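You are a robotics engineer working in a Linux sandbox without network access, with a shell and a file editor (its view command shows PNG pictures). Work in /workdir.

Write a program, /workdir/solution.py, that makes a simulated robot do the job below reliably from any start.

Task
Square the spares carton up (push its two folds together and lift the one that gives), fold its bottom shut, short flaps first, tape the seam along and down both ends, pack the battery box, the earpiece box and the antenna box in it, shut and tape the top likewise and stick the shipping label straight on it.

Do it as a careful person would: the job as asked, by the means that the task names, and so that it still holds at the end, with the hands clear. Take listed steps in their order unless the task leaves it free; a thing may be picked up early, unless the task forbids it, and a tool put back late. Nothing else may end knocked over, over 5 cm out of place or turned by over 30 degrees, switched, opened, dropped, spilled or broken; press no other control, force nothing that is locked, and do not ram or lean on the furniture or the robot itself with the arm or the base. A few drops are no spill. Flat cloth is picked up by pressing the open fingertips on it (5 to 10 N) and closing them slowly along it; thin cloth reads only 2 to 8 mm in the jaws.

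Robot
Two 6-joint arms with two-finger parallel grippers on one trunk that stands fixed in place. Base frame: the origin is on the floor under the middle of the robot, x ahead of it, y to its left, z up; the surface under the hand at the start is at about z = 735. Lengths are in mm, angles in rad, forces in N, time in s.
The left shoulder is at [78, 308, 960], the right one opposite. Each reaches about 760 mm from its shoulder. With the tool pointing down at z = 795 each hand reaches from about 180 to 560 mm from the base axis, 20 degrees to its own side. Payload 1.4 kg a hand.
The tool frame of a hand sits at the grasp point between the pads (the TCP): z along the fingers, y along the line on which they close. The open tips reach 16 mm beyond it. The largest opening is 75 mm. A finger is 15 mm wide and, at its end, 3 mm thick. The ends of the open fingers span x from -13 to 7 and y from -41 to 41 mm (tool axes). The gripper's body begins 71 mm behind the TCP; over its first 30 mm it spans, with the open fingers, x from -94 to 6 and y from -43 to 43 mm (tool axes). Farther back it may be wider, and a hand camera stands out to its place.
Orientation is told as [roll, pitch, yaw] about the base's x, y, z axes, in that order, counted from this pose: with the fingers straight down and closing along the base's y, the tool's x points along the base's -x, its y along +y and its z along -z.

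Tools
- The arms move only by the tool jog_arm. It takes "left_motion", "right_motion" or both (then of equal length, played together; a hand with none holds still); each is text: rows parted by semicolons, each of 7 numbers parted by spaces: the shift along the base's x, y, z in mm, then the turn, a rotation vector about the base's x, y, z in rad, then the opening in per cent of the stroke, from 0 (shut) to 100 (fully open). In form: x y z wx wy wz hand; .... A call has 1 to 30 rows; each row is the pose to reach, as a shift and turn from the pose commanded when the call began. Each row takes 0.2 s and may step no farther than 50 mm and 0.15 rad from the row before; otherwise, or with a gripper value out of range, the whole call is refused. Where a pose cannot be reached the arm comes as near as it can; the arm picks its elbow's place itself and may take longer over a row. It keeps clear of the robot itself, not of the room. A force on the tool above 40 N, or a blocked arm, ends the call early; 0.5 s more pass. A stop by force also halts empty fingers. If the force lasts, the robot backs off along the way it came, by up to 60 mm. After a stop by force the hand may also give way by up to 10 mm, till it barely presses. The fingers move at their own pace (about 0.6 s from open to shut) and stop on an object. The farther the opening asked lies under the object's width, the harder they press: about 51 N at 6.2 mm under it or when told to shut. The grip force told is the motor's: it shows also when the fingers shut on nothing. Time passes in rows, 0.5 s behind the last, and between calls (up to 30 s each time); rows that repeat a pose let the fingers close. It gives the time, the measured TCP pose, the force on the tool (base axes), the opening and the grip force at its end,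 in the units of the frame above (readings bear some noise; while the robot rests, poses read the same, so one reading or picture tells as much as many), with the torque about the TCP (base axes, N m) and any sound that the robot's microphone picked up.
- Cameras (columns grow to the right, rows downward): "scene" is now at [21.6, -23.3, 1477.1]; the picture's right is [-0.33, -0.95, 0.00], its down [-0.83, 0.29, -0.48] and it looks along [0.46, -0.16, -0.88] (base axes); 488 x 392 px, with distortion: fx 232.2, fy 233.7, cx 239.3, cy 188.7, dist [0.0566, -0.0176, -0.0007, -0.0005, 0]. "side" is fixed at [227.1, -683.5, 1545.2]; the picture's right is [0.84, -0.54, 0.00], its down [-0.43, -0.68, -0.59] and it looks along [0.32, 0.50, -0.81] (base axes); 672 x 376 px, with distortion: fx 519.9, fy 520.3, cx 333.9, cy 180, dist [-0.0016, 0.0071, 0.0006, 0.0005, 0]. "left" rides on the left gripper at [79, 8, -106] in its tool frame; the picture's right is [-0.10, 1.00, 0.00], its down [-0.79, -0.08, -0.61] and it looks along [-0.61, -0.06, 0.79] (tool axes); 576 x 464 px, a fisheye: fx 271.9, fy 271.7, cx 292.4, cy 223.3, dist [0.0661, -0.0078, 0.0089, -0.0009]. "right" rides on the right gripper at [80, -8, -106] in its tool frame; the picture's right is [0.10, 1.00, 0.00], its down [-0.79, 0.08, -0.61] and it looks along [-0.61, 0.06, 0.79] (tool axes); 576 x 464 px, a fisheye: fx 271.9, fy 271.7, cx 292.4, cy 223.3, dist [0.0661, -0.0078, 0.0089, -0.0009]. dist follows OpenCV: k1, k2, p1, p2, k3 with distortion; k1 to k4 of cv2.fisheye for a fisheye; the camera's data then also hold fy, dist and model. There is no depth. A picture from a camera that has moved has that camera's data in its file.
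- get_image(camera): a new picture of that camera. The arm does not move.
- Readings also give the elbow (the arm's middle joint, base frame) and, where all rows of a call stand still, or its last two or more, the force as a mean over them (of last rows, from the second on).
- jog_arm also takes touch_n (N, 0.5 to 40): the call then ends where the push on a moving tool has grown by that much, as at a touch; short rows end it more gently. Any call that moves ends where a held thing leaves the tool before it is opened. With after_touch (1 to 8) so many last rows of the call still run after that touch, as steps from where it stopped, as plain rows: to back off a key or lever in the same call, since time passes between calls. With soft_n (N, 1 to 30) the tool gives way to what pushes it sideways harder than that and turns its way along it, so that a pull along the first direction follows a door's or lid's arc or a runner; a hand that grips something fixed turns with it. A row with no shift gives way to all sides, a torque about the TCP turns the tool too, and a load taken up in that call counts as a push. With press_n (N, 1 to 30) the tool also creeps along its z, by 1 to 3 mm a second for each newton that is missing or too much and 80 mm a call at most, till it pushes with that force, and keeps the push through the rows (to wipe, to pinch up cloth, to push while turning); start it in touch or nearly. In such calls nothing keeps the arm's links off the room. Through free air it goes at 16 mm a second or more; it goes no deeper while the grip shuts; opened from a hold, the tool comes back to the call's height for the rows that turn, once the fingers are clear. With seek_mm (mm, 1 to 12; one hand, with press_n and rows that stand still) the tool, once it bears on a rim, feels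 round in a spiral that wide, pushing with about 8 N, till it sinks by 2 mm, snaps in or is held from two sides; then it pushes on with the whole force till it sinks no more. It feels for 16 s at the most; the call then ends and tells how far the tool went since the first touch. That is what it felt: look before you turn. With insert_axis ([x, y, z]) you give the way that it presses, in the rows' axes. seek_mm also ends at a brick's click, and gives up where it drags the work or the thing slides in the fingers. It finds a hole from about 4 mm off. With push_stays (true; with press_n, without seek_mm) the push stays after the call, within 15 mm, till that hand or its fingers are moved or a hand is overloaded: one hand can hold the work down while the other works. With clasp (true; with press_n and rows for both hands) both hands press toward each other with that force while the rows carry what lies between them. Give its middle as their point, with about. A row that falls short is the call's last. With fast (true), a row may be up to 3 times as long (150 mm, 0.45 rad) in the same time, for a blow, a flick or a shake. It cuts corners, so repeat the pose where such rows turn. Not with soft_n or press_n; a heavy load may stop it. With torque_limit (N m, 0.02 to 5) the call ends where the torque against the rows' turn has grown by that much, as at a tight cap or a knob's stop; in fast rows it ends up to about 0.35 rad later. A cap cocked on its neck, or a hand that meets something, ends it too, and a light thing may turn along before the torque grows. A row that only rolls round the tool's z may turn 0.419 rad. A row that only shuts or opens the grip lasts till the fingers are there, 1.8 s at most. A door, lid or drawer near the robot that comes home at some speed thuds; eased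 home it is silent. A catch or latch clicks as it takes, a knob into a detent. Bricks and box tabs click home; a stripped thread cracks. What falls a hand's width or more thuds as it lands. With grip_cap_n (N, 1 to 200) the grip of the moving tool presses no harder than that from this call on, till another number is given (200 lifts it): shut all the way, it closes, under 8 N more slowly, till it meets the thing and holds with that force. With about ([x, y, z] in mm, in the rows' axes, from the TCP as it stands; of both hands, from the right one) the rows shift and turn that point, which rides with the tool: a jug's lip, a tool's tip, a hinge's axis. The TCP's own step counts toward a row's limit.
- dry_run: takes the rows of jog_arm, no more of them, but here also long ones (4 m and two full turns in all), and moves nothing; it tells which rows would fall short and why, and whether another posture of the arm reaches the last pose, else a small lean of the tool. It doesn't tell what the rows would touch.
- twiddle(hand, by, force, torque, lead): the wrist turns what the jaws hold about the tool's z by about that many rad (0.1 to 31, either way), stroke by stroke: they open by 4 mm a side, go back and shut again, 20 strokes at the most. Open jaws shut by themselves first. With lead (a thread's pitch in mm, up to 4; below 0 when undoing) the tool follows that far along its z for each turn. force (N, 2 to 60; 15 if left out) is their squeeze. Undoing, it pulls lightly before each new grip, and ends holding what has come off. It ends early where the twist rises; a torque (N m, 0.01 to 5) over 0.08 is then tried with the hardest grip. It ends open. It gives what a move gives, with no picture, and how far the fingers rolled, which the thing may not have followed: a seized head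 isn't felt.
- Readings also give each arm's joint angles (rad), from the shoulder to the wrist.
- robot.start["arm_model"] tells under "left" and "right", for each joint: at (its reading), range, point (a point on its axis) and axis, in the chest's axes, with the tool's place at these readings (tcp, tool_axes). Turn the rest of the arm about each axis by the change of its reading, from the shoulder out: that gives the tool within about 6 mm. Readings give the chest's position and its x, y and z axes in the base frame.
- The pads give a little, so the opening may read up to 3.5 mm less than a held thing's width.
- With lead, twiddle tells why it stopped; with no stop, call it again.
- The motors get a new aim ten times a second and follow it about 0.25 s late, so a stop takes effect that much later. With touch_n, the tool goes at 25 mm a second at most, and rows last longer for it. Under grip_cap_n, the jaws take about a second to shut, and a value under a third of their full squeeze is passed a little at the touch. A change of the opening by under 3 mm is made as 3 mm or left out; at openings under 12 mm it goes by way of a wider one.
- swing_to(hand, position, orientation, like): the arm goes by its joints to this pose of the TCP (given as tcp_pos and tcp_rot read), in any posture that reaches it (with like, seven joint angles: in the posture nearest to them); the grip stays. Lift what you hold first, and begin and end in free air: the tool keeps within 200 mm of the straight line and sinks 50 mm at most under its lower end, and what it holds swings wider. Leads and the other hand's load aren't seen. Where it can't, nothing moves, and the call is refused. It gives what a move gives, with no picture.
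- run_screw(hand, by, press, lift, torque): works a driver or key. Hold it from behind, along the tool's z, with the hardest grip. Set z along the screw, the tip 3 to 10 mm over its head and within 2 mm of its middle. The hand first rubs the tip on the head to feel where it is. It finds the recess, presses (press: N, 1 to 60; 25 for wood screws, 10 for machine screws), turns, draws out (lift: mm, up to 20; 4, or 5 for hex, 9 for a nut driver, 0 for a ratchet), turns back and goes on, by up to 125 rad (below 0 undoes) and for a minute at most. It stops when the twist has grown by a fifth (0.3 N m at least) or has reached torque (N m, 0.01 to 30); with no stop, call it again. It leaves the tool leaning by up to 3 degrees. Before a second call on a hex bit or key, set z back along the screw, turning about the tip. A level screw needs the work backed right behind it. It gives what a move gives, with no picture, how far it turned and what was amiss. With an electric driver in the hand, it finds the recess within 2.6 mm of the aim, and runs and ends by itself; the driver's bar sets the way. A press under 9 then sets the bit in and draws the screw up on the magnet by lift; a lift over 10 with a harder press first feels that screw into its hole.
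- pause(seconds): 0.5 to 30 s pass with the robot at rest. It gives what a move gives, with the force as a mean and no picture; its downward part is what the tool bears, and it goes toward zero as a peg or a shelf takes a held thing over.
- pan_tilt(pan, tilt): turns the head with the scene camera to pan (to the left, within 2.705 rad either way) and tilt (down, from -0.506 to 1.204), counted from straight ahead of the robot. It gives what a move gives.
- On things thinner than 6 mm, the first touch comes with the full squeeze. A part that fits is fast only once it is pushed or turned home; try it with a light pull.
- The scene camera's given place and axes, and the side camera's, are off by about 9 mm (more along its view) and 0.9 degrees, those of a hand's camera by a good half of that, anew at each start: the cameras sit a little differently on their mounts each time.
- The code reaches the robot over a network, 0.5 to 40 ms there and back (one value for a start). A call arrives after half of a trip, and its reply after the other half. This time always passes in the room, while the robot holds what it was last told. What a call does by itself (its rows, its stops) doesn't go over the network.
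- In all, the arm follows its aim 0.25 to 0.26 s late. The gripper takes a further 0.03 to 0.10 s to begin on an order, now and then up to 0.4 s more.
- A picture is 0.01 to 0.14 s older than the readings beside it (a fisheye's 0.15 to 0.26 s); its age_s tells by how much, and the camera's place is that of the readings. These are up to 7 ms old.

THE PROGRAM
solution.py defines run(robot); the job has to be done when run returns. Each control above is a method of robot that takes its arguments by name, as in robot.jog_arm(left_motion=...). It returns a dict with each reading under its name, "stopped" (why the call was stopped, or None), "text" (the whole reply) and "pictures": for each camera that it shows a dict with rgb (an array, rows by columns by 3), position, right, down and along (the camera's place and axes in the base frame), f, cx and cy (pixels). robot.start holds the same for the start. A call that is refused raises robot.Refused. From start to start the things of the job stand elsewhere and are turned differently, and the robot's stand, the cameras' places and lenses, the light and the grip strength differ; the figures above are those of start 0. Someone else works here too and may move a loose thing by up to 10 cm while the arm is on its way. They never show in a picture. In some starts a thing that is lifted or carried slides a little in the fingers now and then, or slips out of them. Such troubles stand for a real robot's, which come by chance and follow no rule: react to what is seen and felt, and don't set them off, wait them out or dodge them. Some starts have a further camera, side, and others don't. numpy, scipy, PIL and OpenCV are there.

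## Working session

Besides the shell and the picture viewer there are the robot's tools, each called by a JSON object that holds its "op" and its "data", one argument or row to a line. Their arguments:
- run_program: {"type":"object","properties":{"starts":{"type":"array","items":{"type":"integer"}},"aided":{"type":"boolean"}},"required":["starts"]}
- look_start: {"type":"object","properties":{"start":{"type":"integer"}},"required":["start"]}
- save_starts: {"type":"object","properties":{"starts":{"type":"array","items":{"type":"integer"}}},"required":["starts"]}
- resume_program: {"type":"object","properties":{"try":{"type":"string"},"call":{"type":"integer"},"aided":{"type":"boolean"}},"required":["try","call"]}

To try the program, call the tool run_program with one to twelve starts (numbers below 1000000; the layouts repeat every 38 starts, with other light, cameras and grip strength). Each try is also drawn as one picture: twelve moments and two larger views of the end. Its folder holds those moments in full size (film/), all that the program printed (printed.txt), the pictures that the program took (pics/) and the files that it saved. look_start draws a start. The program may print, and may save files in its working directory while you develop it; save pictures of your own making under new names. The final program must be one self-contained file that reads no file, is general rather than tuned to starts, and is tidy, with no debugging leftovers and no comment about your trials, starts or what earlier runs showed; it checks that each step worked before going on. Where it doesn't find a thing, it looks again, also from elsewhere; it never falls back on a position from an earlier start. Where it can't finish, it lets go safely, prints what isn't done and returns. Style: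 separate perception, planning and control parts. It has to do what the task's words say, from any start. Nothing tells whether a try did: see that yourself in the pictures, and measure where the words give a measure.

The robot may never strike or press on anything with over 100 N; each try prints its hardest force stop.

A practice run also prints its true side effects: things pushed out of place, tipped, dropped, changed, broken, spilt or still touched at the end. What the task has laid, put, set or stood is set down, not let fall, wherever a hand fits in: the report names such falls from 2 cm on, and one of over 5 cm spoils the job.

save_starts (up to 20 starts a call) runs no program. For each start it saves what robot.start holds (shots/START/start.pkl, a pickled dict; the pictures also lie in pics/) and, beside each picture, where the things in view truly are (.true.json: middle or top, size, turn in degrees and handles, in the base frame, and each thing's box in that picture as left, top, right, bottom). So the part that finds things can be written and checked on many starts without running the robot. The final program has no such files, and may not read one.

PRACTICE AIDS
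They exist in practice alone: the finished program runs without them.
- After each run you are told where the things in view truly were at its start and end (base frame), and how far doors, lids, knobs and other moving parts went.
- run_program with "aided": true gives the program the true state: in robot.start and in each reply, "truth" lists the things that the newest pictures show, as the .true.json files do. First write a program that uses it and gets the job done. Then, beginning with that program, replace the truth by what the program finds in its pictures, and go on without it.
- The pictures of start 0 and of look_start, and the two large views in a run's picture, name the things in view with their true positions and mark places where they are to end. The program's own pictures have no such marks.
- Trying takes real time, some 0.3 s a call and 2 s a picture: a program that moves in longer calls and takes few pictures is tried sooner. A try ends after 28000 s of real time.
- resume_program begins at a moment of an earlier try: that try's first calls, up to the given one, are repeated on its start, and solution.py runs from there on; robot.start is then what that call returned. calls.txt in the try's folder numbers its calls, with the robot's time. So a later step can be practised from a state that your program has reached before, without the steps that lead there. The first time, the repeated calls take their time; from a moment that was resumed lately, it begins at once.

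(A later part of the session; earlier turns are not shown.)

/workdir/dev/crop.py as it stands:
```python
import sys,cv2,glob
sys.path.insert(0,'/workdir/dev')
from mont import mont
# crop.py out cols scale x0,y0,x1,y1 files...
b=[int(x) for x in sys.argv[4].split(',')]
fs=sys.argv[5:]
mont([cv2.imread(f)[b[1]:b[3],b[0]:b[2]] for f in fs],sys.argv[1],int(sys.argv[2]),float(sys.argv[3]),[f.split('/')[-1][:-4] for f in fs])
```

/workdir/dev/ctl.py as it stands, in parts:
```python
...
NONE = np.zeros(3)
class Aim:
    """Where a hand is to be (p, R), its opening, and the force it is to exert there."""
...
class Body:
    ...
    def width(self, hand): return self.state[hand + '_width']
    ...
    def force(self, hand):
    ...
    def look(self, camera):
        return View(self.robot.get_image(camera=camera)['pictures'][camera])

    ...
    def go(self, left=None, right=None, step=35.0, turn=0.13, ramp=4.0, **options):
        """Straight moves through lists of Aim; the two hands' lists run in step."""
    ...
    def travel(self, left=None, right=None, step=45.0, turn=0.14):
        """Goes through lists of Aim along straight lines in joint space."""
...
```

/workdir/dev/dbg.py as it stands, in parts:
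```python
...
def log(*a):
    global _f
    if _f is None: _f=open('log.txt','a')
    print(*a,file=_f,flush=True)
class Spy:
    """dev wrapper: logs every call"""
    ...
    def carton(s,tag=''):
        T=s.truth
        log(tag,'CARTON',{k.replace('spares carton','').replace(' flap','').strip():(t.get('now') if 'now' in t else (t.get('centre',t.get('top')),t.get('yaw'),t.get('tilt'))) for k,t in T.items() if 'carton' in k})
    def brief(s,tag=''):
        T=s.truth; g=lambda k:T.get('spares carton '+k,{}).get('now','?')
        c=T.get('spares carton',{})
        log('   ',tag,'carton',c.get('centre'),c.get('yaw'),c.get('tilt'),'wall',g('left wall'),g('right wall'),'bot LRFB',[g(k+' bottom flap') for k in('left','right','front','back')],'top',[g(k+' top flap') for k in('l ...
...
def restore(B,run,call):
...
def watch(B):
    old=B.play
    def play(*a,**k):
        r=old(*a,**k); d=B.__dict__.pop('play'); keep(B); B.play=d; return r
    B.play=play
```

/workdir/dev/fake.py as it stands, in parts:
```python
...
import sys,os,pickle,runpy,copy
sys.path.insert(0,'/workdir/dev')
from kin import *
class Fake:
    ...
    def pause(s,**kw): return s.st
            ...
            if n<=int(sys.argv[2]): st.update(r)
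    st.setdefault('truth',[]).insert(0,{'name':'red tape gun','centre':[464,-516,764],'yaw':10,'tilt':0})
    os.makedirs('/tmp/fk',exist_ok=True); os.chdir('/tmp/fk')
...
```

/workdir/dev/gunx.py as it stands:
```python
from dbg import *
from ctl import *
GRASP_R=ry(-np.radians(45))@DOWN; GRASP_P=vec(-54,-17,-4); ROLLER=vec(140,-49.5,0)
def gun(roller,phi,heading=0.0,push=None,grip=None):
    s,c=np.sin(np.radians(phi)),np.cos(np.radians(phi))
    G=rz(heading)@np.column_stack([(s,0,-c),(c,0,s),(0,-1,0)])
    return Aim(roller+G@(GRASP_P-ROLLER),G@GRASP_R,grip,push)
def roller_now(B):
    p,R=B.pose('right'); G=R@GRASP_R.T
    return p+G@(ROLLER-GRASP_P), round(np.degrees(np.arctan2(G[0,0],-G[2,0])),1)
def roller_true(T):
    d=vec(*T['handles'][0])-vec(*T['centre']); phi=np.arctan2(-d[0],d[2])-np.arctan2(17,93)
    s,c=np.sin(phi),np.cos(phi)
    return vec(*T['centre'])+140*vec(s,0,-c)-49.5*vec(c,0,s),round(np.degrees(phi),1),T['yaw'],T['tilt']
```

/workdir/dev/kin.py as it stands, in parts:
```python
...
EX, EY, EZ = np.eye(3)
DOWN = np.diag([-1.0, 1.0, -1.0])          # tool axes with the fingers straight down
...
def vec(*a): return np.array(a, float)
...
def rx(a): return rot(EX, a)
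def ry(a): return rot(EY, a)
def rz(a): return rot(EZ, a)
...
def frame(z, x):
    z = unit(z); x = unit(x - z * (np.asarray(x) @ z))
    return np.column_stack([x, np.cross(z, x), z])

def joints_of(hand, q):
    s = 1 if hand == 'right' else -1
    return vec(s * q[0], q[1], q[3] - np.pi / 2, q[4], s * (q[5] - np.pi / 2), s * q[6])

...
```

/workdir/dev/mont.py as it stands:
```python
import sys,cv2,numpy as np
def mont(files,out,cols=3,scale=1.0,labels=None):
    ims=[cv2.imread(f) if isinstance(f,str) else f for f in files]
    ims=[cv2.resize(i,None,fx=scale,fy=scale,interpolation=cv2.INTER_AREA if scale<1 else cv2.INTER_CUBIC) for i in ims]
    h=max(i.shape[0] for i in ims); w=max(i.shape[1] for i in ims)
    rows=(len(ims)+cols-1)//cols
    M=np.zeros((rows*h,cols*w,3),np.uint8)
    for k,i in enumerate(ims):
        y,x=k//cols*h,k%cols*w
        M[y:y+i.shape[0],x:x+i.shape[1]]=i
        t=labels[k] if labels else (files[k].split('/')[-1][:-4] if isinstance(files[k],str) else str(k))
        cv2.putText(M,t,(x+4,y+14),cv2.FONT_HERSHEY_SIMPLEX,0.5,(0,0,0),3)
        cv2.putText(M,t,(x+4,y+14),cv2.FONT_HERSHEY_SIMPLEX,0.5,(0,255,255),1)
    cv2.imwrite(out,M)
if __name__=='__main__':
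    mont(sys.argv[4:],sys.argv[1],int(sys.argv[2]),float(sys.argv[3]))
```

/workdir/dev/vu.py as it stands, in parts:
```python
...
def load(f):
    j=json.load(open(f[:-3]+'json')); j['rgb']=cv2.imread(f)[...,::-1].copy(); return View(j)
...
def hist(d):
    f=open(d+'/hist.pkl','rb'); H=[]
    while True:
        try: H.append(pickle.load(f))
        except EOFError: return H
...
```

View /workdir/v/a.png

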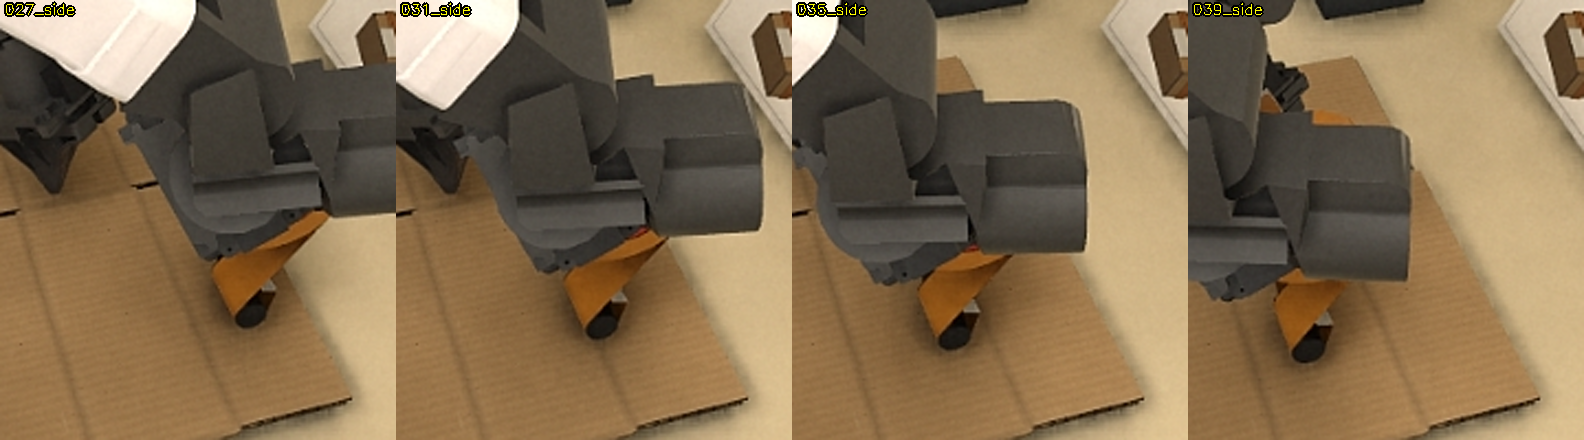

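```bash
cd /workdir; cat > solution.py <<'EOF'
import sys
sys.path.insert(0,'/workdir/dev')
from gunx import *
import gunx
def run(robot):
    robot=Spy(robot); B=Body(robot); restore(B,'017',17); watch(B)
    B.load['right']=(5.4,GRASP_R.T@(vec(33,-5,0)-GRASP_P))
    B.point['right']=GRASP_R.T@(ROLLER-GRASP_P)
    def rep(tag):
        T=robot.truth['red tape gun']
        log(tag,'roller',*roller_now(B),'F',B.force('right'),'true',*roller_true(T),'w',B.width('right'))
    def g(p,phi,f=0,tilt=-0.065):
        a=gun(p,phi,push=-EZ*f); Q=rx(tilt); a.p=p+Q@(a.p-p); a.R=Q@a.R; return a
    B.go(left=[Aim(push=NONE),Aim(vec(430,-100,860))])
    B.travel(left=Aim(vec(330,120,900),rz(-1.0)@ry(-0.9)@DOWN,100))
    B.go(right=g(vec(470,-60,790),25)); rep('near')
    B.look('left')
    x=470
    for phi,f in((25,6),(0,6),(-25,6)):
        B.go(right=g(vec(x,-60,765),phi,f),step=10,ramp=1); rep('press %d'%f)
        x-=30
        B.go(right=g(vec(x,-60,765),phi,f),step=7); rep('roll')
        B.look('left'); robot.brief()
    B.go(right=g(vec(x,-60,800),0,0),step=10); rep('up')
    B.look('left');B.look('scene')
EOF
python3 dev/fake.py 017 17
```

```text
Traceback (most recent call last):
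  File "/workdir/dev/fake.py", line 43, in <module>
    runpy.run_path('/workdir/solution.py')['run'](Fake(st)); print('fake ok')
    ~~~~~~~~~~~~~~~~~~~~~~~~~~~~~~~~~~~~~~~~~~~~~^^^^^^^^^^
  File "/workdir/solution.py", line 20, in run
    B.go(right=g(vec(x,-60,765),phi,f),step=10,ramp=1); rep('press %d'%f)
    ~~~~^^^^^^^^^^^^^^^^^^^^^^^^^^^^^^^^^^^^^^^^^^^^^^
  File "/workdir/dev/ctl.py", line 102, in go
    return self.play(rows, **options)
           ~~~~~~~~~^^^^^^^^^^^^^^^^^
  File "/workdir/dev/dbg.py", line 57, in play
    r=old(*a,**k); d=B.__dict__.pop('play'); keep(B); B.play=d; return r
  File "/workdir/dev/ctl.py", line 65, in play
    goal = {h: self.command(h, now[h]) for h in aims}
               ~~~~~~~~~~~~^^^^^^^^^^^
  File "/workdir/dev/ctl.py", line 52, in command
    raise RuntimeError('%s out of reach %s %s %.2f' % (hand, aim.p, np.degrees(a), margin))
RuntimeError: right out of reach [512.7 -45.2 930. ] [ 12.9  64.5 -55.   89.6 -44.9 109.1] -0.03
```

```bash
cd /workdir; sed -i 's/((25,6),(0,6),(-25,6))/((25,6),(5,6),(-12,6))/' solution.py; python3 dev/fake.py 017 17
```

```text
fake ok
```

{"op": "resume_program", "data": {
  "try": "017_start14",
  "call": 17,
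  "aided": true
}}

```text
start 14: the program ran to its end; ended at 38 s after 16 calls; force stops 0; side effects: ship gun is still touched; picture: runs/019_start14/film.png
truly, at the start (base frame, mm): spares carton middle [450.0, -95.0, 737.0], turned -90.0 degrees; battery box middle [361.0, 78.0, 749.0], turned -26.0 degrees; spares carton inside top [405.0, -95.0, 823.0], turned -90.0 degrees; earpiece box middle [301.0, 179.0, 751.0], turned 46.0 degrees; antenna box middle [401.0, 253.0, 748.0], turned -83.0 degrees; shipping label middle [600.0, 150.0, 810.0], turned -90.0 degrees; spares carton front bottom flap middle [356.0, -95.0, 737.0], turned to 0.0 degrees (shut 90.0, open 0.0); spares carton left bottom flap middle [360.0, -60.0, 744.0], turned to 0.0 degrees (shut 90.0, open 0.0); spares carton back bottom flap middle [356.0, -265.0, 747.0], turned to 0.0 degrees (shut 90.0, open 0.0); spares carton left wall middle [450.0, -60.0, 744.0], turned to 2.0 degrees (shut 90.0, open 0.0); spares carton right bottom flap middle [360.0, -300.0, 740.0], turned to -0.0 degrees (shut 90.0, open 0.0); spares carton back wall middle [450.0, -265.0, 747.0], turned to 178.0 degrees (shut 90.0, open 0.0); spares carton right wall middle [450.0, -300.0, 740.0], turned to 2.0 degrees (shut 90.0, open 0.0); label feeder middle [626.0, 150.0, 772.0], turned -90.0 degrees; spares carton left top flap middle [540.0, -60.0, 744.0], turned to 0.0 degrees (shut 90.0, open 0.0); spares carton front top flap middle [544.0, -95.0, 737.0], turned to 0.0 degrees (shut 90.0, open 0.0)
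truly, at the end (base frame, mm): spares carton middle [450.0, -95.0, 737.0], turned -90.0 degrees; battery box middle [361.0, 78.0, 749.0], turned -26.0 degrees; spares carton inside top [405.0, -95.0, 824.0], turned -90.0 degrees; earpiece box middle [301.0, 179.0, 751.0], turned 46.0 degrees; antenna box middle [401.0, 253.0, 748.0], turned -83.0 degrees; shipping label middle [600.0, 150.0, 810.0], turned -90.0 degrees; red tape gun middle [435.0, -56.0, 938.0], turned -92.0 degrees; spares carton left bottom flap middle [360.0, -60.0, 743.0], turned to 0.3 degrees (shut 90.0, open 0.0); spares carton left wall middle [450.0, -60.0, 744.0], turned to 2.0 degrees (shut 90.0, open 0.0); spares carton front bottom flap middle [356.0, -95.0, 737.0], turned to -0.0 degrees (shut 90.0, open 0.0); spares carton left top flap middle [540.0, -60.0, 744.0], turned to 0.0 degrees (shut 90.0, open 0.0); spares carton front top flap middle [544.0, -95.0, 737.0], turned to -0.0 degrees (shut 90.0, open 0.0); spares carton back wall middle [450.0, -265.0, 747.0], turned to 178.0 degrees (shut 90.0, open 0.0); label feeder middle [626.0, 150.0, 772.0], turned -90.0 degrees; spares carton back bottom flap middle [356.0, -265.0, 747.0], turned to 0.0 degrees (shut 90.0, open 0.0); spares carton back top flap middle [544.0, -265.0, 747.0], turned to 0.0 degrees (shut 90.0, open 0.0)
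truly, parts that move: spares carton front bottom flap turns from 90 (shut) to 0 (open) degrees: 0 at the start, 0 to 0 on the way, -0 at the end; spares carton left bottom flap turns from 90 (shut) to 0 (open) degrees: 0 at the start, 0 to 0.3 on the way, 0.3 at the end; spares carton back bottom flap turns from 90 (shut) to 0 (open) degrees: 0 at the start, 0 to 0 on the way, 0 at the end; spares carton left wall turns from 90 (shut) to 0 (open) degrees: 2 at the start, 2 to 2 on the way, 2 at the end; spares carton right bottom flap turns from 90 (shut) to 0 (open) degrees: -0 at the start, -0 to -0 on the way, -0 at the end; spares carton back wall turns from 90 (shut) to 0 (open) degrees: 178 at the start, 178 to 178 on the way, 178 at the end; spares carton right wall turns from 90 (shut) to 0 (open) degrees: 2 at the start, 2 to 2 on the way, 2 at the end; spares carton left top flap turns from 90 (shut) to 0 (open) degrees: 0 at the start, 0 to 0 on the way, 0 at the end
```

```bash
cd /workdir; cat runs/019_start14/log.txt | grep -v "^#" | cut -c1-200 | head -40;  python3 dev/mont.py v/a.png 3 0.8 $(ls runs/019_start14/pics/*.png | tail -6)
```

```text
restore err 0.20000000000001705
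near roller [480.9 -50.5 804.6] 27.4 F [ 0.1  0.  -2. ] true [481.1 -53.  794.7] 26.9 -17.0 82 w 21.9
press 6 roller [467.  -60.1 767. ] 24.6 F [ 1.1  1.2 -8. ] true [468.2 -59.  760. ] 24.2 -23.0 80 w 21.9
roll roller [444.  -60.  767.4] 25.6 F [-0.   0.1 -6.3] true [444.5 -60.  759.1] 24.7 -21.0 80 w 21.9
     carton [450.0, -95.0, 737.0] -90.0 0 wall 2.0 2.0 bot LRFB [0.0, -0.0, 0.0, 0.0] top [0.0, -0.0, 0.0, 0.0]
press 6 roller [445.4 -61.7 763.4] 6.2 F [-0.5 -0.1 -5.2] true [443.3 -58.  759.1] 5.2 -64.0 80 w 21.9
roll roller [416.4 -61.  763.9] 6.0 F [-0.4 -0.2 -5.3] true [416.3 -60.  759.1] 5.2 -64.0 80 w 21.9
     carton [450.0, -95.0, 737.0] -90.0 0 wall 2.0 2.0 bot LRFB [0.0, -0.0, 0.0, 0.0] top [0.0, -0.0, 0.0, 0.0]
press 6 roller [416.7 -61.8 760.2] -10.4 F [-0.4 -0.2 -4.8] true [415.4 -59.  758.8] -11.6 -137.0 80 w 21.9
roll roller [387.9 -63.  760.7] -10.5 F [-0.4 -0.  -5.1] true [387.4 -62.  758.8] -11.6 -139.0 80 w 21.9
     carton [450.0, -95.0, 737.0] -90.0 0 wall 2.0 2.0 bot LRFB [0.3, -0.0, -0.0, 0.0] top [0.0, -0.0, -0.0, 0.0]
up roller [384.5 -52.  804.1] 0.9 F [-0.4 -1.1 -0. ] true [385.8 -56.  798.9] 0.1 -92.0 82 w 21.9
```

View /workdir/v/a.png

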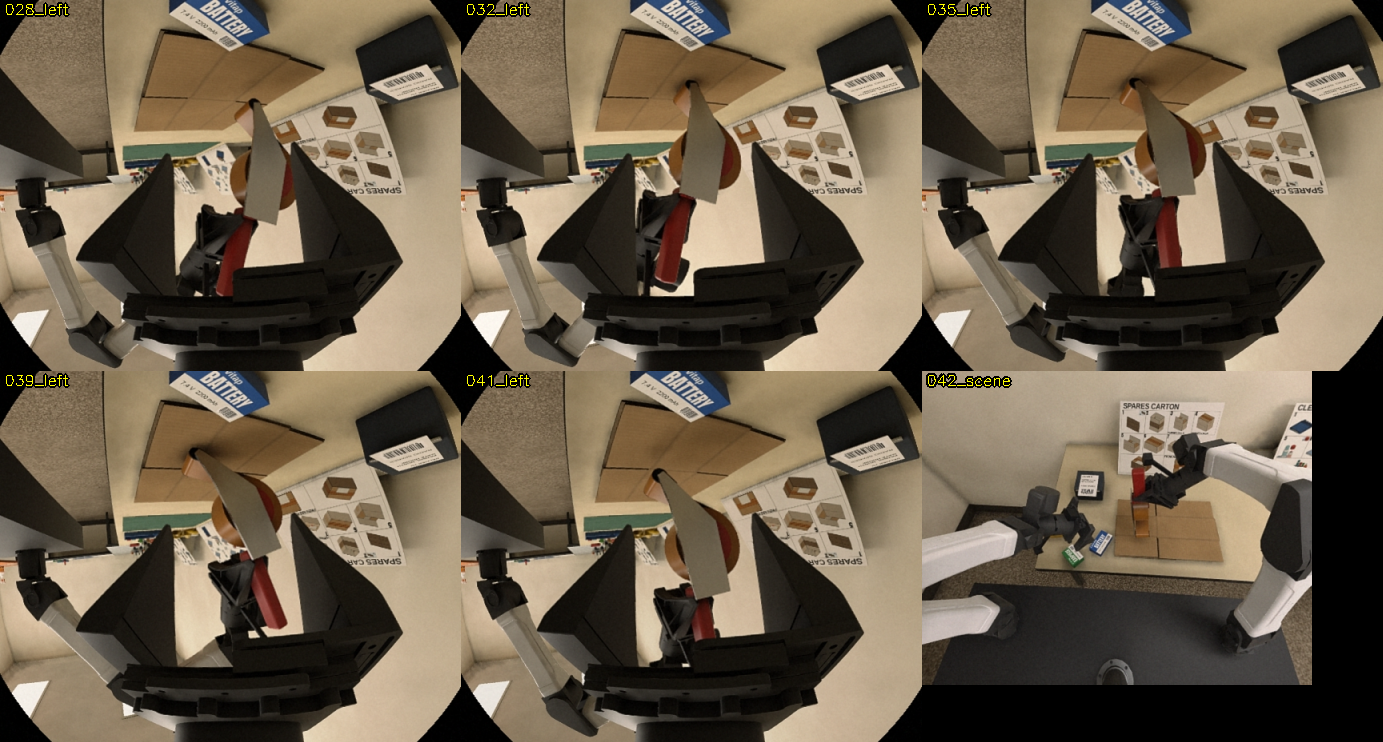

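```bash
cd /workdir; sed -i 's/tilt=-0.065/tilt=0.085/; s/((25,6),(5,6),(-12,6))/((45,4),(25,8),(0,12))/' solution.py; python3 dev/fake.py 017 17
```

```text
fake ok
```

{"op": "resume_program", "data": {
  "try": "017_start14",
  "call": 17,
  "aided": true
}}

```text
start 14: the program ran to its end; ended at 38 s after 16 calls; force stops 0; side effects: ship gun is still touched; picture: runs/020_start14/film.png
truly, at the start (base frame, mm): spares carton middle [450.0, -95.0, 737.0], turned -90.0 degrees; battery box middle [361.0, 78.0, 749.0], turned -26.0 degrees; spares carton inside top [405.0, -95.0, 823.0], turned -90.0 degrees; earpiece box middle [301.0, 179.0, 751.0], turned 46.0 degrees; antenna box middle [401.0, 253.0, 748.0], turned -83.0 degrees; shipping label middle [600.0, 150.0, 810.0], turned -90.0 degrees; spares carton front bottom flap middle [356.0, -95.0, 737.0], turned to 0.0 degrees (shut 90.0, open 0.0); spares carton left bottom flap middle [360.0, -60.0, 744.0], turned to 0.0 degrees (shut 90.0, open 0.0); spares carton back bottom flap middle [356.0, -265.0, 747.0], turned to 0.0 degrees (shut 90.0, open 0.0); spares carton left wall middle [450.0, -60.0, 744.0], turned to 2.0 degrees (shut 90.0, open 0.0); spares carton right bottom flap middle [360.0, -300.0, 740.0], turned to -0.0 degrees (shut 90.0, open 0.0); spares carton back wall middle [450.0, -265.0, 747.0], turned to 178.0 degrees (shut 90.0, open 0.0); spares carton right wall middle [450.0, -300.0, 740.0], turned to 2.0 degrees (shut 90.0, open 0.0); label feeder middle [626.0, 150.0, 772.0], turned -90.0 degrees; spares carton left top flap middle [540.0, -60.0, 744.0], turned to 0.0 degrees (shut 90.0, open 0.0); spares carton front top flap middle [544.0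, -95.0, 737.0], turned to 0.0 degrees (shut 90.0, open 0.0)
truly, at the end (base frame, mm): spares carton middle [450.0, -95.0, 737.0], turned -90.0 degrees; battery box middle [361.0, 78.0, 749.0], turned -26.0 degrees; spares carton inside top [405.0, -95.0, 823.0], turned -90.0 degrees; earpiece box middle [301.0, 179.0, 751.0], turned 46.0 degrees; antenna box middle [401.0, 253.0, 748.0], turned -83.0 degrees; shipping label middle [600.0, 150.0, 810.0], turned -90.0 degrees; red tape gun middle [434.0, -78.0, 938.0], turned 155.0 degrees; spares carton left bottom flap middle [360.0, -60.0, 743.0], turned to 0.3 degrees (shut 90.0, open 0.0); spares carton left wall middle [450.0, -60.0, 744.0], turned to 2.0 degrees (shut 90.0, open 0.0); spares carton front bottom flap middle [356.0, -95.0, 737.0], turned to 0.0 degrees (shut 90.0, open 0.0); spares carton left top flap middle [540.0, -60.0, 744.0], turned to 0.0 degrees (shut 90.0, open 0.0); spares carton front top flap middle [544.0, -95.0, 737.0], turned to 0.0 degrees (shut 90.0, open 0.0); spares carton back wall middle [450.0, -265.0, 747.0], turned to 178.0 degrees (shut 90.0, open 0.0); spares carton back bottom flap middle [356.0, -265.0, 747.0], turned to 0.0 degrees (shut 90.0, open 0.0); label feeder middle [626.0, 150.0, 772.0], turned -90.0 degrees; spares carton back top flap middle [544.0, -265.0, 747.0], turned to 0.0 degrees (shut 90.0, open 0.0)
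truly, parts that move: spares carton front bottom flap turns from 90 (shut) to 0 (open) degrees: 0 at the start, 0 to 0 on the way, 0 at the end; spares carton left bottom flap turns from 90 (shut) to 0 (open) degrees: 0 at the start, 0 to 0.3 on the way, 0.3 at the end; spares carton back bottom flap turns from 90 (shut) to 0 (open) degrees: 0 at the start, 0 to 0 on the way, 0 at the end; spares carton left wall turns from 90 (shut) to 0 (open) degrees: 2 at the start, 2 to 2 on the way, 2 at the end; spares carton right bottom flap turns from 90 (shut) to 0 (open) degrees: -0 at the start, -0 to -0 on the way, -0 at the end; spares carton back wall turns from 90 (shut) to 0 (open) degrees: 178 at the start, 178 to 178 on the way, 178 at the end; spares carton right wall turns from 90 (shut) to 0 (open) degrees: 2 at the start, 2 to 2 on the way, 2 at the end; spares carton left top flap turns from 90 (shut) to 0 (open) degrees: 0 at the start, 0 to 0 on the way, 0 at the end
```

```bash
cd /workdir; cat runs/020_start14/log.txt | grep -v "^#" | cut -c1-200 | head -40;  python3 dev/crop.py v/a.png 3 1.6 130,20,430,220 $(ls runs/020_start14/pics/*left.png | tail -3)
```

```text
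restore err 0.20000000000001705
near roller [478.3 -51.4 799.4] 26.9 F [-1.  -1.7  0.3] true [477.1 -75.  786.3] 25.3 1.0 91 w 21.9
press 4 roller [476.  -55.4 773.4] 46.2 F [-1.2 -1.3 -3.1] true [478.9 -76.  759.9] 44.9 -2.0 90 w 21.9
roll roller [448.4 -58.3 774.2] 47.0 F [-1.  -0.8 -3.7] true [451.8 -79.  759.9] 45.8 -3.0 90 w 21.9
     carton [450.0, -95.0, 737.0] -90.0 0 wall 2.0 2.0 bot LRFB [0.0, -0.0, 0.0, 0.0] top [0.0, -0.0, 0.0, 0.0]
press 8 roller [448.4 -61.5 767.7] 26.7 F [-0.6  0.  -7.5] true [450.  -79.  759.4] 25.7 -5.0 88 w 21.9
roll roller [421.9 -64.  768.5] 27.0 F [-0.5  0.4 -8. ] true [424.3 -82.  759.5] 26.2 -5.0 88 w 21.9
     carton [450.0, -95.0, 737.0] -90.0 0 wall 2.0 2.0 bot LRFB [0.0, -0.0, 0.0, 0.0] top [0.0, -0.0, 0.0, 0.0]
press 12 roller [429.4 -65.6 761.1] 3.8 F [ -0.9  -0.  -10.8] true [426.7 -78.  760. ] 2.5 -36.0 88 w 21.9
roll roller [401.1 -67.7 761.8] 3.8 F [ -0.8   0.5 -11.6] true [402.1 -83.  759.5] 3.1 -35.0 88 w 21.9
     carton [450.0, -95.0, 737.0] -90.0 0 wall 2.0 2.0 bot LRFB [0.3, -0.0, 0.0, 0.0] top [0.0, -0.0, 0.0, 0.0]
up roller [383.2 -54.  805.1] 0.7 F [-0.3 -0.7 -0.5] true [383.  -78.  798.5] -0.6 155.0 90 w 21.9
```

View /workdir/v/a.png

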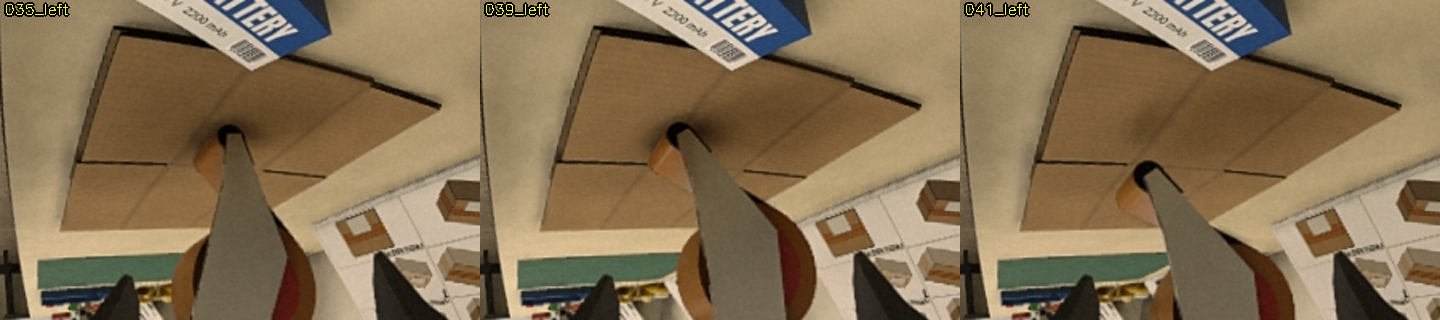

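```bash
cd /workdir; cat runs/015_start14/solution.py; cat runs/014_start14/solution.py
```

```text
import sys
sys.path.insert(0,'/workdir/dev')
from dbg import *
from ctl import *
def run(robot):
    robot=Spy(robot); B=Body(robot); restore(B,'014',15); watch(B)
    c=vec(450,-95,735); a=np.radians(-90); u=vec(np.cos(a),np.sin(a),0); v=np.cross(EZ,u)
    tip=lambda p,R,**k: Aim(p-16*R[:,2],R,**k)
    Bh=c+120*u
    R0=B.aim['right'].R
    def at(th,f,low,lean=0):
        t=np.radians(th)
        R=frame(-u*lean+v*(0.05+0.25*min(th,90)/90)-EZ,-v)
        B.go(left=Aim(push=f*u-3*EZ),right=tip(Bh+170*(np.cos(t)*u+np.sin(t)*EZ)+(4+low*0.3)*u-EZ*low,R,push=-f*u),step=10,ramp=3)
        robot.brief(th); log(B.force('left'),B.force('right'))
    for th,f,low,lean in((22,14,8,0),(32,8,10,0),(45,5,14,.1),(60,3,18,.2),(75,2,20,.3),(90,2,20,.3)): at(th,f,low,lean)
    B.look('side');B.look('scene')
    for th in (80,70,60,50,40): at(th,0,20,.3)
    B.look('side');B.look('scene')
import sys
sys.path.insert(0,'/workdir/dev')
from dbg import *
from ctl import *
def run(robot):
    robot=Spy(robot); B=Body(robot); watch(B)
    c=vec(450,-95,735); a=np.radians(-90); u=vec(np.cos(a),np.sin(a),0); v=np.cross(EZ,u)
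    RL=frame(-EZ+0.0*v+0.7*u,-v); RR=frame(u*0.05+v*0.05-EZ,-v)
    A=c-120*u; C=c+290*u
    tip=lambda p,R,**k: Aim(p-16*R[:,2],R,**k)
    B.jaws(left=0,right=0)
    B.travel(left=tip(A-15*u+EZ*60,RL),right=tip(C+15*u+EZ*90,RR))
    B.go(left=tip(A-15*u+EZ*2,RL,push=-2*EZ),right=tip(C+15*u+EZ*2,RR,push=-2*EZ),step=25)
    B.go(left=tip(A-2*u+EZ*2,RL,push=2*u-2*EZ),right=tip(C+2*u+EZ*2,RR,push=-2*u-2*EZ),step=10)
    B.go(left=Aim(push=8*u-3*EZ),right=Aim(push=-8*u-2*EZ),ramp=2)
    B.look('left');B.look('right');B.look('scene')
    B.go(left=Aim(push=28*u-3*EZ),right=Aim(push=-28*u),ramp=2)
    robot.brief(); log(B.force('left'),B.force('right'))
    p=B.aim['right'].p
    for h in (3,6,10,15,22,30):
        B.go(right=Aim(p+EZ*h-u*(170-np.sqrt(170**2-h*h))),step=4)
        robot.brief(h); log(B.force('left'),B.force('right'))
        if robot.truth['spares carton left wall']['now']>30 or np.linalg.norm(B.pose('left')[0]-B.pose('right')[0])<380: break
    B.look('left');B.look('right');B.look('scene')
```

```bash
cd /workdir; cat > solution.py <<'EOF'
import sys
sys.path.insert(0,'/workdir/dev')
from dbg import *
from ctl import *
def run(robot):
    robot=Spy(robot); B=Body(robot); restore(B,'015',28); watch(B)
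    c=vec(448,-93,735); a=np.radians(-90); u=vec(np.cos(a),np.sin(a),0); v=np.cross(EZ,u)
    tip=lambda p,R,**k: Aim(p-16*R[:,2],R,**k)
    Bh=c+120*u
    def way(th,f,off=0):
        t=np.radians(th); d=np.cos(t)*u+np.sin(t)*EZ; n=np.sin(t)*u-np.cos(t)*EZ
        R=frame(-u*0.4+v*0.3-EZ,-v)
        p=Bh+170*d+8*u-EZ*15 if th<100 else Bh+155*d+4*n
        return tip(p+off*u,R,push=-f*n)
    B.look('side')
    B.go(right=way(25,0),step=10); robot.brief(25)
    B.go(right=way(15,0,20),step=10); robot.brief('free')
    B.go(left=Aim(push=NONE))
    RL=frame(vec(0.8,-0.1,-0.6),EY)
    B.travel(left=[Aim(B.aim['left'].p+EZ*80),tip(vec(300,-70,800),RL)])
    B.go(left=[tip(vec(322,-70,745),RL),tip(vec(322,-70,738),RL,push=-12*EZ)],step=15)
    B.look('side');B.look('scene'); robot.brief('pinned')
    cur=15
    for top in(90,120,140,160):
        B.go(right=[way(th,1.5) for th in range(cur,top+1,5)],step=15); robot.brief('top %d'%top); log(B.force('right'))
        B.robot.pause(seconds=1.0); robot.brief('held')
        if top==140: B.look('side')
        cur=max(15,top-85)
        B.go(right=[way(th,0) for th in range(top,cur-1,-5)],step=15); robot.brief('released'); log(B.force('right'))
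    B.robot.pause(seconds=10.0); robot.brief('later')
    B.look('side');B.look('scene')
EOF
python3 dev/fake.py 015 28
```

```text
fake ok
```

{"op": "resume_program", "data": {
  "try": "015_start14",
  "call": 28,
  "aided": true
}}

```text
start 14: the program ran to its end; ended at 93 s after 24 calls; force stops 0; side effects: none; picture: runs/021_start14/film.png
truly, at the start (base frame, mm): spares carton middle [450.0, -95.0, 737.0], turned -90.0 degrees; battery box middle [361.0, 78.0, 749.0], turned -26.0 degrees; spares carton inside top [405.0, -95.0, 823.0], turned -90.0 degrees; earpiece box middle [301.0, 179.0, 751.0], turned 46.0 degrees; antenna box middle [401.0, 253.0, 748.0], turned -83.0 degrees; shipping label middle [600.0, 150.0, 810.0], turned -90.0 degrees; spares carton front bottom flap middle [356.0, -95.0, 737.0], turned to 0.0 degrees (shut 90.0, open 0.0); spares carton left bottom flap middle [360.0, -60.0, 744.0], turned to 0.0 degrees (shut 90.0, open 0.0); spares carton back bottom flap middle [356.0, -265.0, 747.0], turned to 0.0 degrees (shut 90.0, open 0.0); spares carton left wall middle [450.0, -60.0, 744.0], turned to 2.0 degrees (shut 90.0, open 0.0); spares carton right bottom flap middle [360.0, -300.0, 740.0], turned to -0.0 degrees (shut 90.0, open 0.0); spares carton back wall middle [450.0, -265.0, 747.0], turned to 178.0 degrees (shut 90.0, open 0.0); spares carton right wall middle [450.0, -300.0, 740.0], turned to 2.0 degrees (shut 90.0, open 0.0); label feeder middle [626.0, 150.0, 772.0], turned -90.0 degrees; spares carton left top flap middle [540.0, -60.0, 744.0], turned to 0.0 degrees (shut 90.0, open 0.0); spares carton front top flap middle [544.0, -95.0, 737.0], turned to 0.0 degrees (shut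 90.0, open 0.0)
truly, at the end (base frame, mm): spares carton middle [439.0, 5.0, 737.0], turned -83.0 degrees; battery box middle [346.0, 140.0, 749.0], turned 9.0 degrees; spares carton inside top [395.0, 0.0, 824.0], turned -83.0 degrees; earpiece box middle [296.0, 189.0, 751.0], turned 39.0 degrees; antenna box middle [401.0, 253.0, 748.0], turned -83.0 degrees; shipping label middle [600.0, 150.0, 810.0], turned -90.0 degrees; spares carton front bottom flap middle [346.0, -7.0, 737.0], turned to -0.0 degrees (shut 90.0, open 0.0); spares carton left bottom flap middle [345.0, 31.0, 759.0], turned to 0.7 degrees (shut 90.0, open 0.0); spares carton back bottom flap middle [367.0, -171.0, 778.0], turned to 0.0 degrees (shut 90.0, open 0.0); spares carton right wall middle [465.0, -197.0, 756.0], turned to 12.8 degrees (shut 90.0, open 0.0); spares carton back wall middle [460.0, -159.0, 778.0], turned to 167.2 degrees (shut 90.0, open 0.0); spares carton right bottom flap middle [376.0, -208.0, 756.0], turned to -0.0 degrees (shut 90.0, open 0.0); spares carton left wall middle [435.0, 43.0, 759.0], turned to 12.8 degrees (shut 90.0, open 0.0); spares carton right top flap middle [554.0, -185.0, 756.0], turned to -0.0 degrees (shut 90.0, open 0.0); spares carton back top flap middle [553.0, -147.0, 778.0], turned to 0.0 degrees (shut 90.0, open 0.0); spares carton front top flap middle [532.0, 17.0, 737.0], turned to 0.1 degrees (shut 90.0, open 0.0)
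truly, parts that move: spares carton front bottom flap turns from 90 (shut) to 0 (open) degrees: 0 at the start, 0 to 0.1 on the way, -0 at the end; spares carton left bottom flap turns from 90 (shut) to 0 (open) degrees: 0 at the start, 0 to 1.5 on the way, 0.7 at the end; spares carton back bottom flap turns from 90 (shut) to 0 (open) degrees: 0 at the start, 0 to 0 on the way, 0 at the end; spares carton left wall turns from 90 (shut) to 0 (open) degrees: 2 at the start, 2 to 88.2 on the way, 12.8 at the end; spares carton right bottom flap turns from 90 (shut) to 0 (open) degrees: -0 at the start, -0 to -0 on the way, -0 at the end; spares carton back wall turns from 90 (shut) to 0 (open) degrees: 178 at the start, 91.8 to 178 on the way, 167.2 at the end; spares carton right wall turns from 90 (shut) to 0 (open) degrees: 2 at the start, 2 to 88.2 on the way, 12.8 at the end; spares carton left top flap turns from 90 (shut) to 0 (open) degrees: 0 at the start, 0 to 0 on the way, 0 at the end
```

```bash
cd /workdir; cat runs/021_start14/log.txt | grep -v "pic" | cut -c1-130 | head -60;  python3 dev/mont.py v/a.png 3 0.7 $(ls runs/021_start14/pics/*.png | tail -6)
```

```text
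restore err 0.3000000000000682
#30 t32   R [ 445 -381  807] F[0 0 1] w0.0  
    25 carton [448.0, -93.0, 737.0] -90.0 0 wall 23.9 23.9 bot LRFB [0.0, -0.0, 0.1, 0.0] top [0.0, -0.0, 0.0, 0.0]
#31 t34   R [ 444 -411  779] F[-1  1  0] w0.0  
    free carton [448.0, -93.0, 737.0] -90.0 0 wall 23.9 23.9 bot LRFB [0.0, -0.0, 0.1, 0.0] top [0.0, -0.0, 0.1, 0.0]
#32 t34   L [448  37 750] F[ 3 -1 -2] w0.0  
#33 t38   L [287 -68 807] F[ 0 -1  1] w0.0  
#34 t40   L [291 -70 800] F[-1  0  0] w0.0  {'left hand out of reach, approached as far as the arm can': "row 2 (row 2: the arm wo
    pinned carton [434.0, -100.0, 737.0] -83.0 0 wall 11.0 11.0 bot LRFB [0.1, -0.0, 0.0, 0.0] top [0.0, -0.0, 0.1, 0.0]
#37 t44   R [ 445 -224  901] F[ 2 -1  0] w0.0  
    top 90 carton [440.0, 3.0, 741.0] -83.0 2 wall 53.1 53.1 bot LRFB [1.5, -0.0, -0.0, 0.0] top [0.0, -0.0, 0.1, 0.0]
[-1.  -0.   1.8]
#38 t45 pause {'seconds': 1.0}  
    held carton [440.0, 3.0, 741.0] -83.0 2 wall 53.1 53.1 bot LRFB [1.5, -0.0, -0.0, 0.0] top [0.0, -0.0, 0.1, 0.0]
#39 t49   R [ 443 -391  779] F[-1  1  0] w0.0  
    released carton [440.0, 4.0, 737.0] -83.0 0 wall 19.1 19.1 bot LRFB [1.0, -0.0, -0.0, 0.0] top [0.0, -0.0, 0.1, 0.0]
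[ 0.2  0.3 -0.3]
#40 t54   R [ 443 -140  888] F[0 0 1] w0.0  
    top 120 carton [440.0, 4.0, 737.0] -83.0 0 wall 19.1 19.1 bot LRFB [1.0, -0.0, -0.0, 0.0] top [0.0, -0.0, 0.1, 0.0]
[ 0.3  0.3 -1.1]
#41 t56 pause {'seconds': 1.0}  
    held carton [440.0, 4.0, 737.0] -83.0 0 wall 19.1 19.1 bot LRFB [1.0, -0.0, -0.0, 0.0] top [0.0, -0.0, 0.1, 0.0]
#42 t60   R [ 444 -365  834] F[ 3  0 -1] w0.0  
    released carton [440.0, 4.0, 737.0] -83.0 0 wall 19.1 19.1 bot LRFB [1.0, -0.0, -0.0, 0.0] top [0.0, -0.0, 0.1, 0.0]
[ 0.1  0.2 -0.6]
#43 t65   R [ 441 -100  850] F[-3 -2  0] w0.0  
    top 140 carton [440.0, 4.0, 737.0] -83.0 0 wall 19.1 19.1 bot LRFB [1.0, -0.0, -0.0, 0.0] top [0.0, -0.0, 0.1, 0.0]
[-0.  -0.2 -0. ]
#44 t67 pause {'seconds': 1.0}  
    held carton [440.0, 4.0, 737.0] -83.0 0 wall 19.1 19.1 bot LRFB [1.0, -0.0, -0.0, 0.0] top [0.0, -0.0, 0.1, 0.0]
#46 t71   R [ 443 -324  874] F[-1  0  1] w0.0  
    released carton [440.0, 4.0, 737.0] -83.0 0 wall 19.1 19.1 bot LRFB [1.0, -0.0, -0.0, 0.0] top [0.0, -0.0, 0.1, 0.0]
[ 0.   0.2 -0. ]
#47 t76   R [443 -76 804] F[0 0 2] w0.0  
    top 160 carton [439.0, 5.0, 737.0] -83.0 0 wall 13.0 13.0 bot LRFB [0.8, -0.0, -0.0, 0.0] top [0.0, -0.0, 0.1, 0.0]
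[ 0.1  0.4 -1. ]
#48 t78 pause {'seconds': 1.0}  
    held carton [439.0, 5.0, 737.0] -83.0 0 wall 13.0 13.0 bot LRFB [0.8, -0.0, -0.0, 0.0] top [0.0, -0.0, 0.1, 0.0]
#49 t82   R [ 444 -271  899] F[2 0 0] w0.0  
    released carton [439.0, 5.0, 737.0] -83.0 0 wall 12.8 12.8 bot LRFB [0.7, -0.0, -0.0, 0.0] top [0.0, -0.0, 0.1, 0.0]
[-0.   0.2 -0. ]
#50 t93 pause {'seconds': 10.0}  
    later carton [439.0, 5.0, 737.0] -83.0 0 wall 12.8 12.8 bot LRFB [0.7, -0.0, -0.0, 0.0] top [0.0, -0.0, 0.1, 0.0]
```

View /workdir/v/a.png

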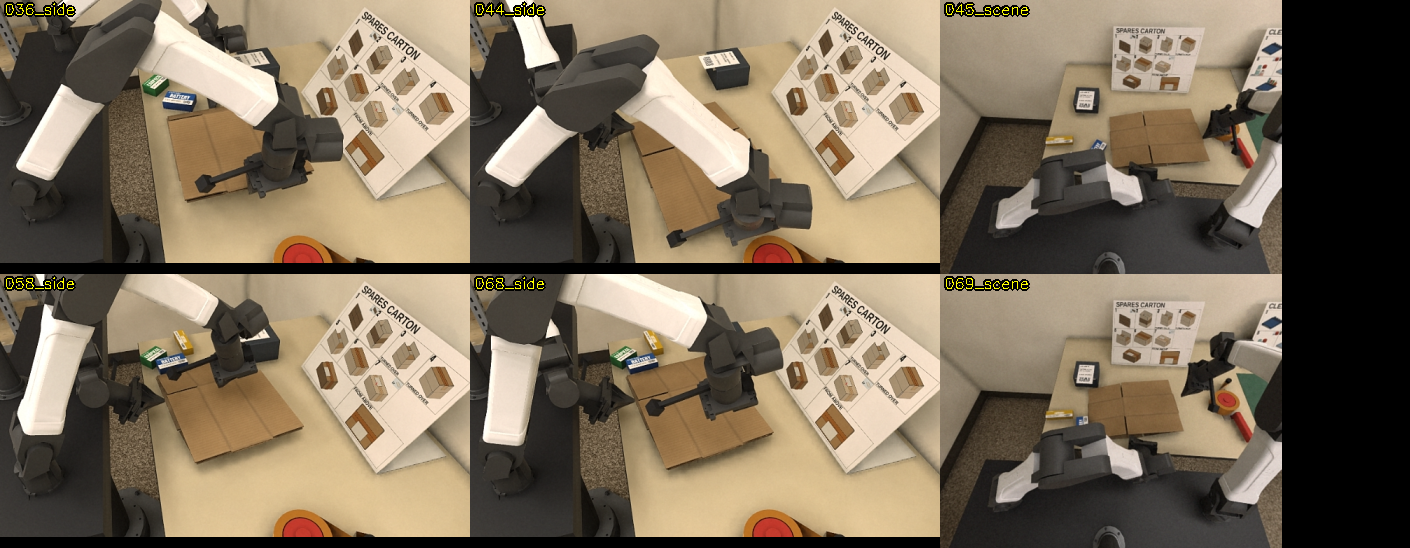

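```bash
cd /workdir; grep "#34" runs/021_start14/log.txt; python3 - <<'EOF'
import sys; sys.path.insert(0,'dev')
from vu import *
for n,name,kw,r in hist('runs/021_start14'):
    if n==34: print(kw['left_motion'][:300]); print(r['left_joint angles'],np.degrees(joints_of('left',r['left_joint angles'])), r['left_elbow'])
print(np.degrees(LIMIT_LO),np.degrees(LIMIT_HI))
EOF
```

```text
#34 t40   L [291 -70 800] F[-1  0  0] w0.0  {'left hand out of reach, approached as far as the arm can': "row 2 (row 2: the arm would meet the robot's body; short by 16.0 mm and 0.0 rad)"}
5.50 -0.00 -13.75 -0.0000 0.0000 -0.0000 0.0; 11.00 0.00 -27.50 -0.0000 -0.0000 -0.0000 0.0; 16.50 0.00 -41.25 -0.0000 0.0000 -0.0000 0.0; 22.00 0.00 -55.00 -0.0000 0.0000 -0.0000 0.0; 14.70 6.59 -74.42 0.0233 0.0567 -0.0130 0.0; 6.76 14.13 -93.26 0.0467 0.1143 -0.0233 0.0; -1.81 22.59 -111.43 0.070
[1.335, 0.757, 0.0, 1.866, 0.066, 2.417, -0.487] [-76.5  43.4  16.9   3.8 -48.5  27.9] [106.9, 103.9, 1151.9]
[-147.8  -87.9  -87.9  -87.9  -87.9 -118. ] [147.8 118.   85.   87.9  87.9 118. ]
```

```bash
cd /workdir; python3 dev/mont.py v/a.png 2 1.2 runs/019_start14/pics/042_scene.png runs/016_start14/pics/000_side.png; python3 - <<'EOF'
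import pickle,glob,json,numpy as np
for s in range(38):
    T={}
    for f in glob.glob(f'shots/{s}/pics/*.true.json'):
        for t in json.load(open(f))['things']: T[t['name']]=t
    def g(k):
        t=T.get(k); return '%4d %4d %4d'%(*t['centre'][:2],t['yaw']) if t else '      -       '
    print('%2d'%s,'|'.join(g(k) for k in('spares carton','battery box','earpiece box','antenna box','shipping label','red tape gun','leaflet')))
EOF
```

```text
 0       -       | 464  -25    2| 484  137  156| 388  114 -113| 650   50  -90|      -       |      -       
 1       -       | 393   47  164| 531  100  120| 410  171  145| 673  112  -71|      -       |      -       
 2  469 -236  -99| 399  -10  -22| 375  135  -84| 530  -31 -146| 665   59  -88|      -       |      -       
 3  537 -185  -95| 631   -2    3| 654  159 -179| 502  131  165| 776   73  -72|      -       |      -       
 4  378  -79  -73| 313  308  -88| 397  179  120| 423  290  -28| 558  172  -64|      -       |      -       
 5  450 -145  -90| 317  175 -114| 499   41 -142| 459  160   20| 600  100  -90|      -       |      -       
 6  471 -204  -91| 416   49  176| 546  -18  176| 567  146  -29| 679   94  -89|      -       |      -       
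 7  516 -115  -98| 405   62   -1| 508  115  -28| 386  197   42| 688   81 -109|      -       |      -       
 8  450 -195  -90| 331   51   -3| 438   29   89| 401  153 -157| 600   50  -90|      -       |      -       
 9  425 -102  -66| 307  153  -84| 514  145   52| 501  250  180| 639  116  -74| 494 -480   19|      -       
10  500 -145  -90| 395   60    0| 520   89   39| 380  157  -27| 650  100  -90|      -       |      -       
11  474 -201  -92| 440  -18  174| 542   96   19| 455   97 -101| 636    9  -88|      -       |      -       
12  461 -180 -105| 496   35   48| 590  124   93| 365   77  159| 603    3  -95|      -       |      -       
13  488 -232 -110| 403   66  146| 523    9 -160| 650  102   -4| 654   -9 -105|      -       |      -       
14  450  -95  -90| 361   78  -26| 301  179   46| 401  253  -83| 600  150  -90|      -       |      -       
15  408 -106   -5| 398  149 -104| 457  266   28| 347  303   59| 592  280 -105|      -       |      -       
16  371 -128  -64| 467  142  -66| 465  250  -78| 334  143   19| 638  123  -70|      -       |      -       
17  443 -152 -105| 332   86  -59| 467   72   -9| 459  176 -180| 628  126  -61|      -       |      -       
18  515 -261  -92| 454  -61  -18| 604  -65  -56| 442   84  110| 718   52  -73|      -       |      -       
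19  421 -137  -84| 276   40 -165| 465   57   20| 415  178  -32| 576  100  -69|      -       |      -       
20  418 -141  -83| 487  196  176| 365   75   65| 625  212   32| 577   85 -102|      -       |      -       
21  405 -264  -59| 372  123  168| 294  -25  -20| 491  -24  107| 626   75  -86| 515 -600   15| 756 -222  -87
22  389 -172  -84| 391   19  104| 530  144  -97| 401  154  104| 634   22 -104|      -       |      -       
23  400  -95  -90| 295  110    0| 443   87  -73| 368  259    5| 550  150  -90| 414 -516   10|      -       
24  450 -195  -90| 461  121 -107| 509  -30   95| 310  107  128| 600   50  -90|      -       |      -       
25  384 -200  -78| 434  163  146| 438    7  -88| 310   36  -66| 594  106  -94| 486 -557    4| 772 -207  -84
26  500 -195  -90| 347   57   64| 548  -11 -172| 541  149  157| 650   50  -90|      -       |      -       
27  400 -195  -90| 413   -3 -147| 492  173    6| 275  130  -44| 550   50  -90|      -       |      -       
28  432 -117  -75| 319  130 -111| 474   83  -88| 442  235 -121| 645  165 -118|      -       |      -       
29  474  -96  -81| 420  120   82| 531  117   64| 405  250   76| 672  184  -61|      -       |      -       
30  378 -159  -68| 296  178  -69| 503   56 -156| 541  182   -9| 608   64 -103|      -       |      -       
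31  511 -139  -90| 592  181   49| 577   54 -124| 447   90   91| 727  145  -81|      -       |      -       
32  455  -82  -75| 412  124  -50| 558  122  125| 470  230   18| 674  203 -104|      -       |      -       
33  500 -245  -90| 371  110   52| 551  -76   65| 493   76  120| 650    0  -90|      -       |      -       
34  447 -221  -91| 378    4  106| 489   42   53| 380  157  142| 611   47  -66|      -       |      -       
35  360  -89  -82| 339  114  107| 393  228   94| 500  185   65| 641  160 -106|      -       |      -       
36  421 -185  -78| 314  139  -75| 420   17 -120| 461  172   36| 598  159  -95|      -       |      -       
37  340 -128  -86| 299  106   27| 467  172   49| 343  222 -161| 602  131 -108|      -       |      -       
```

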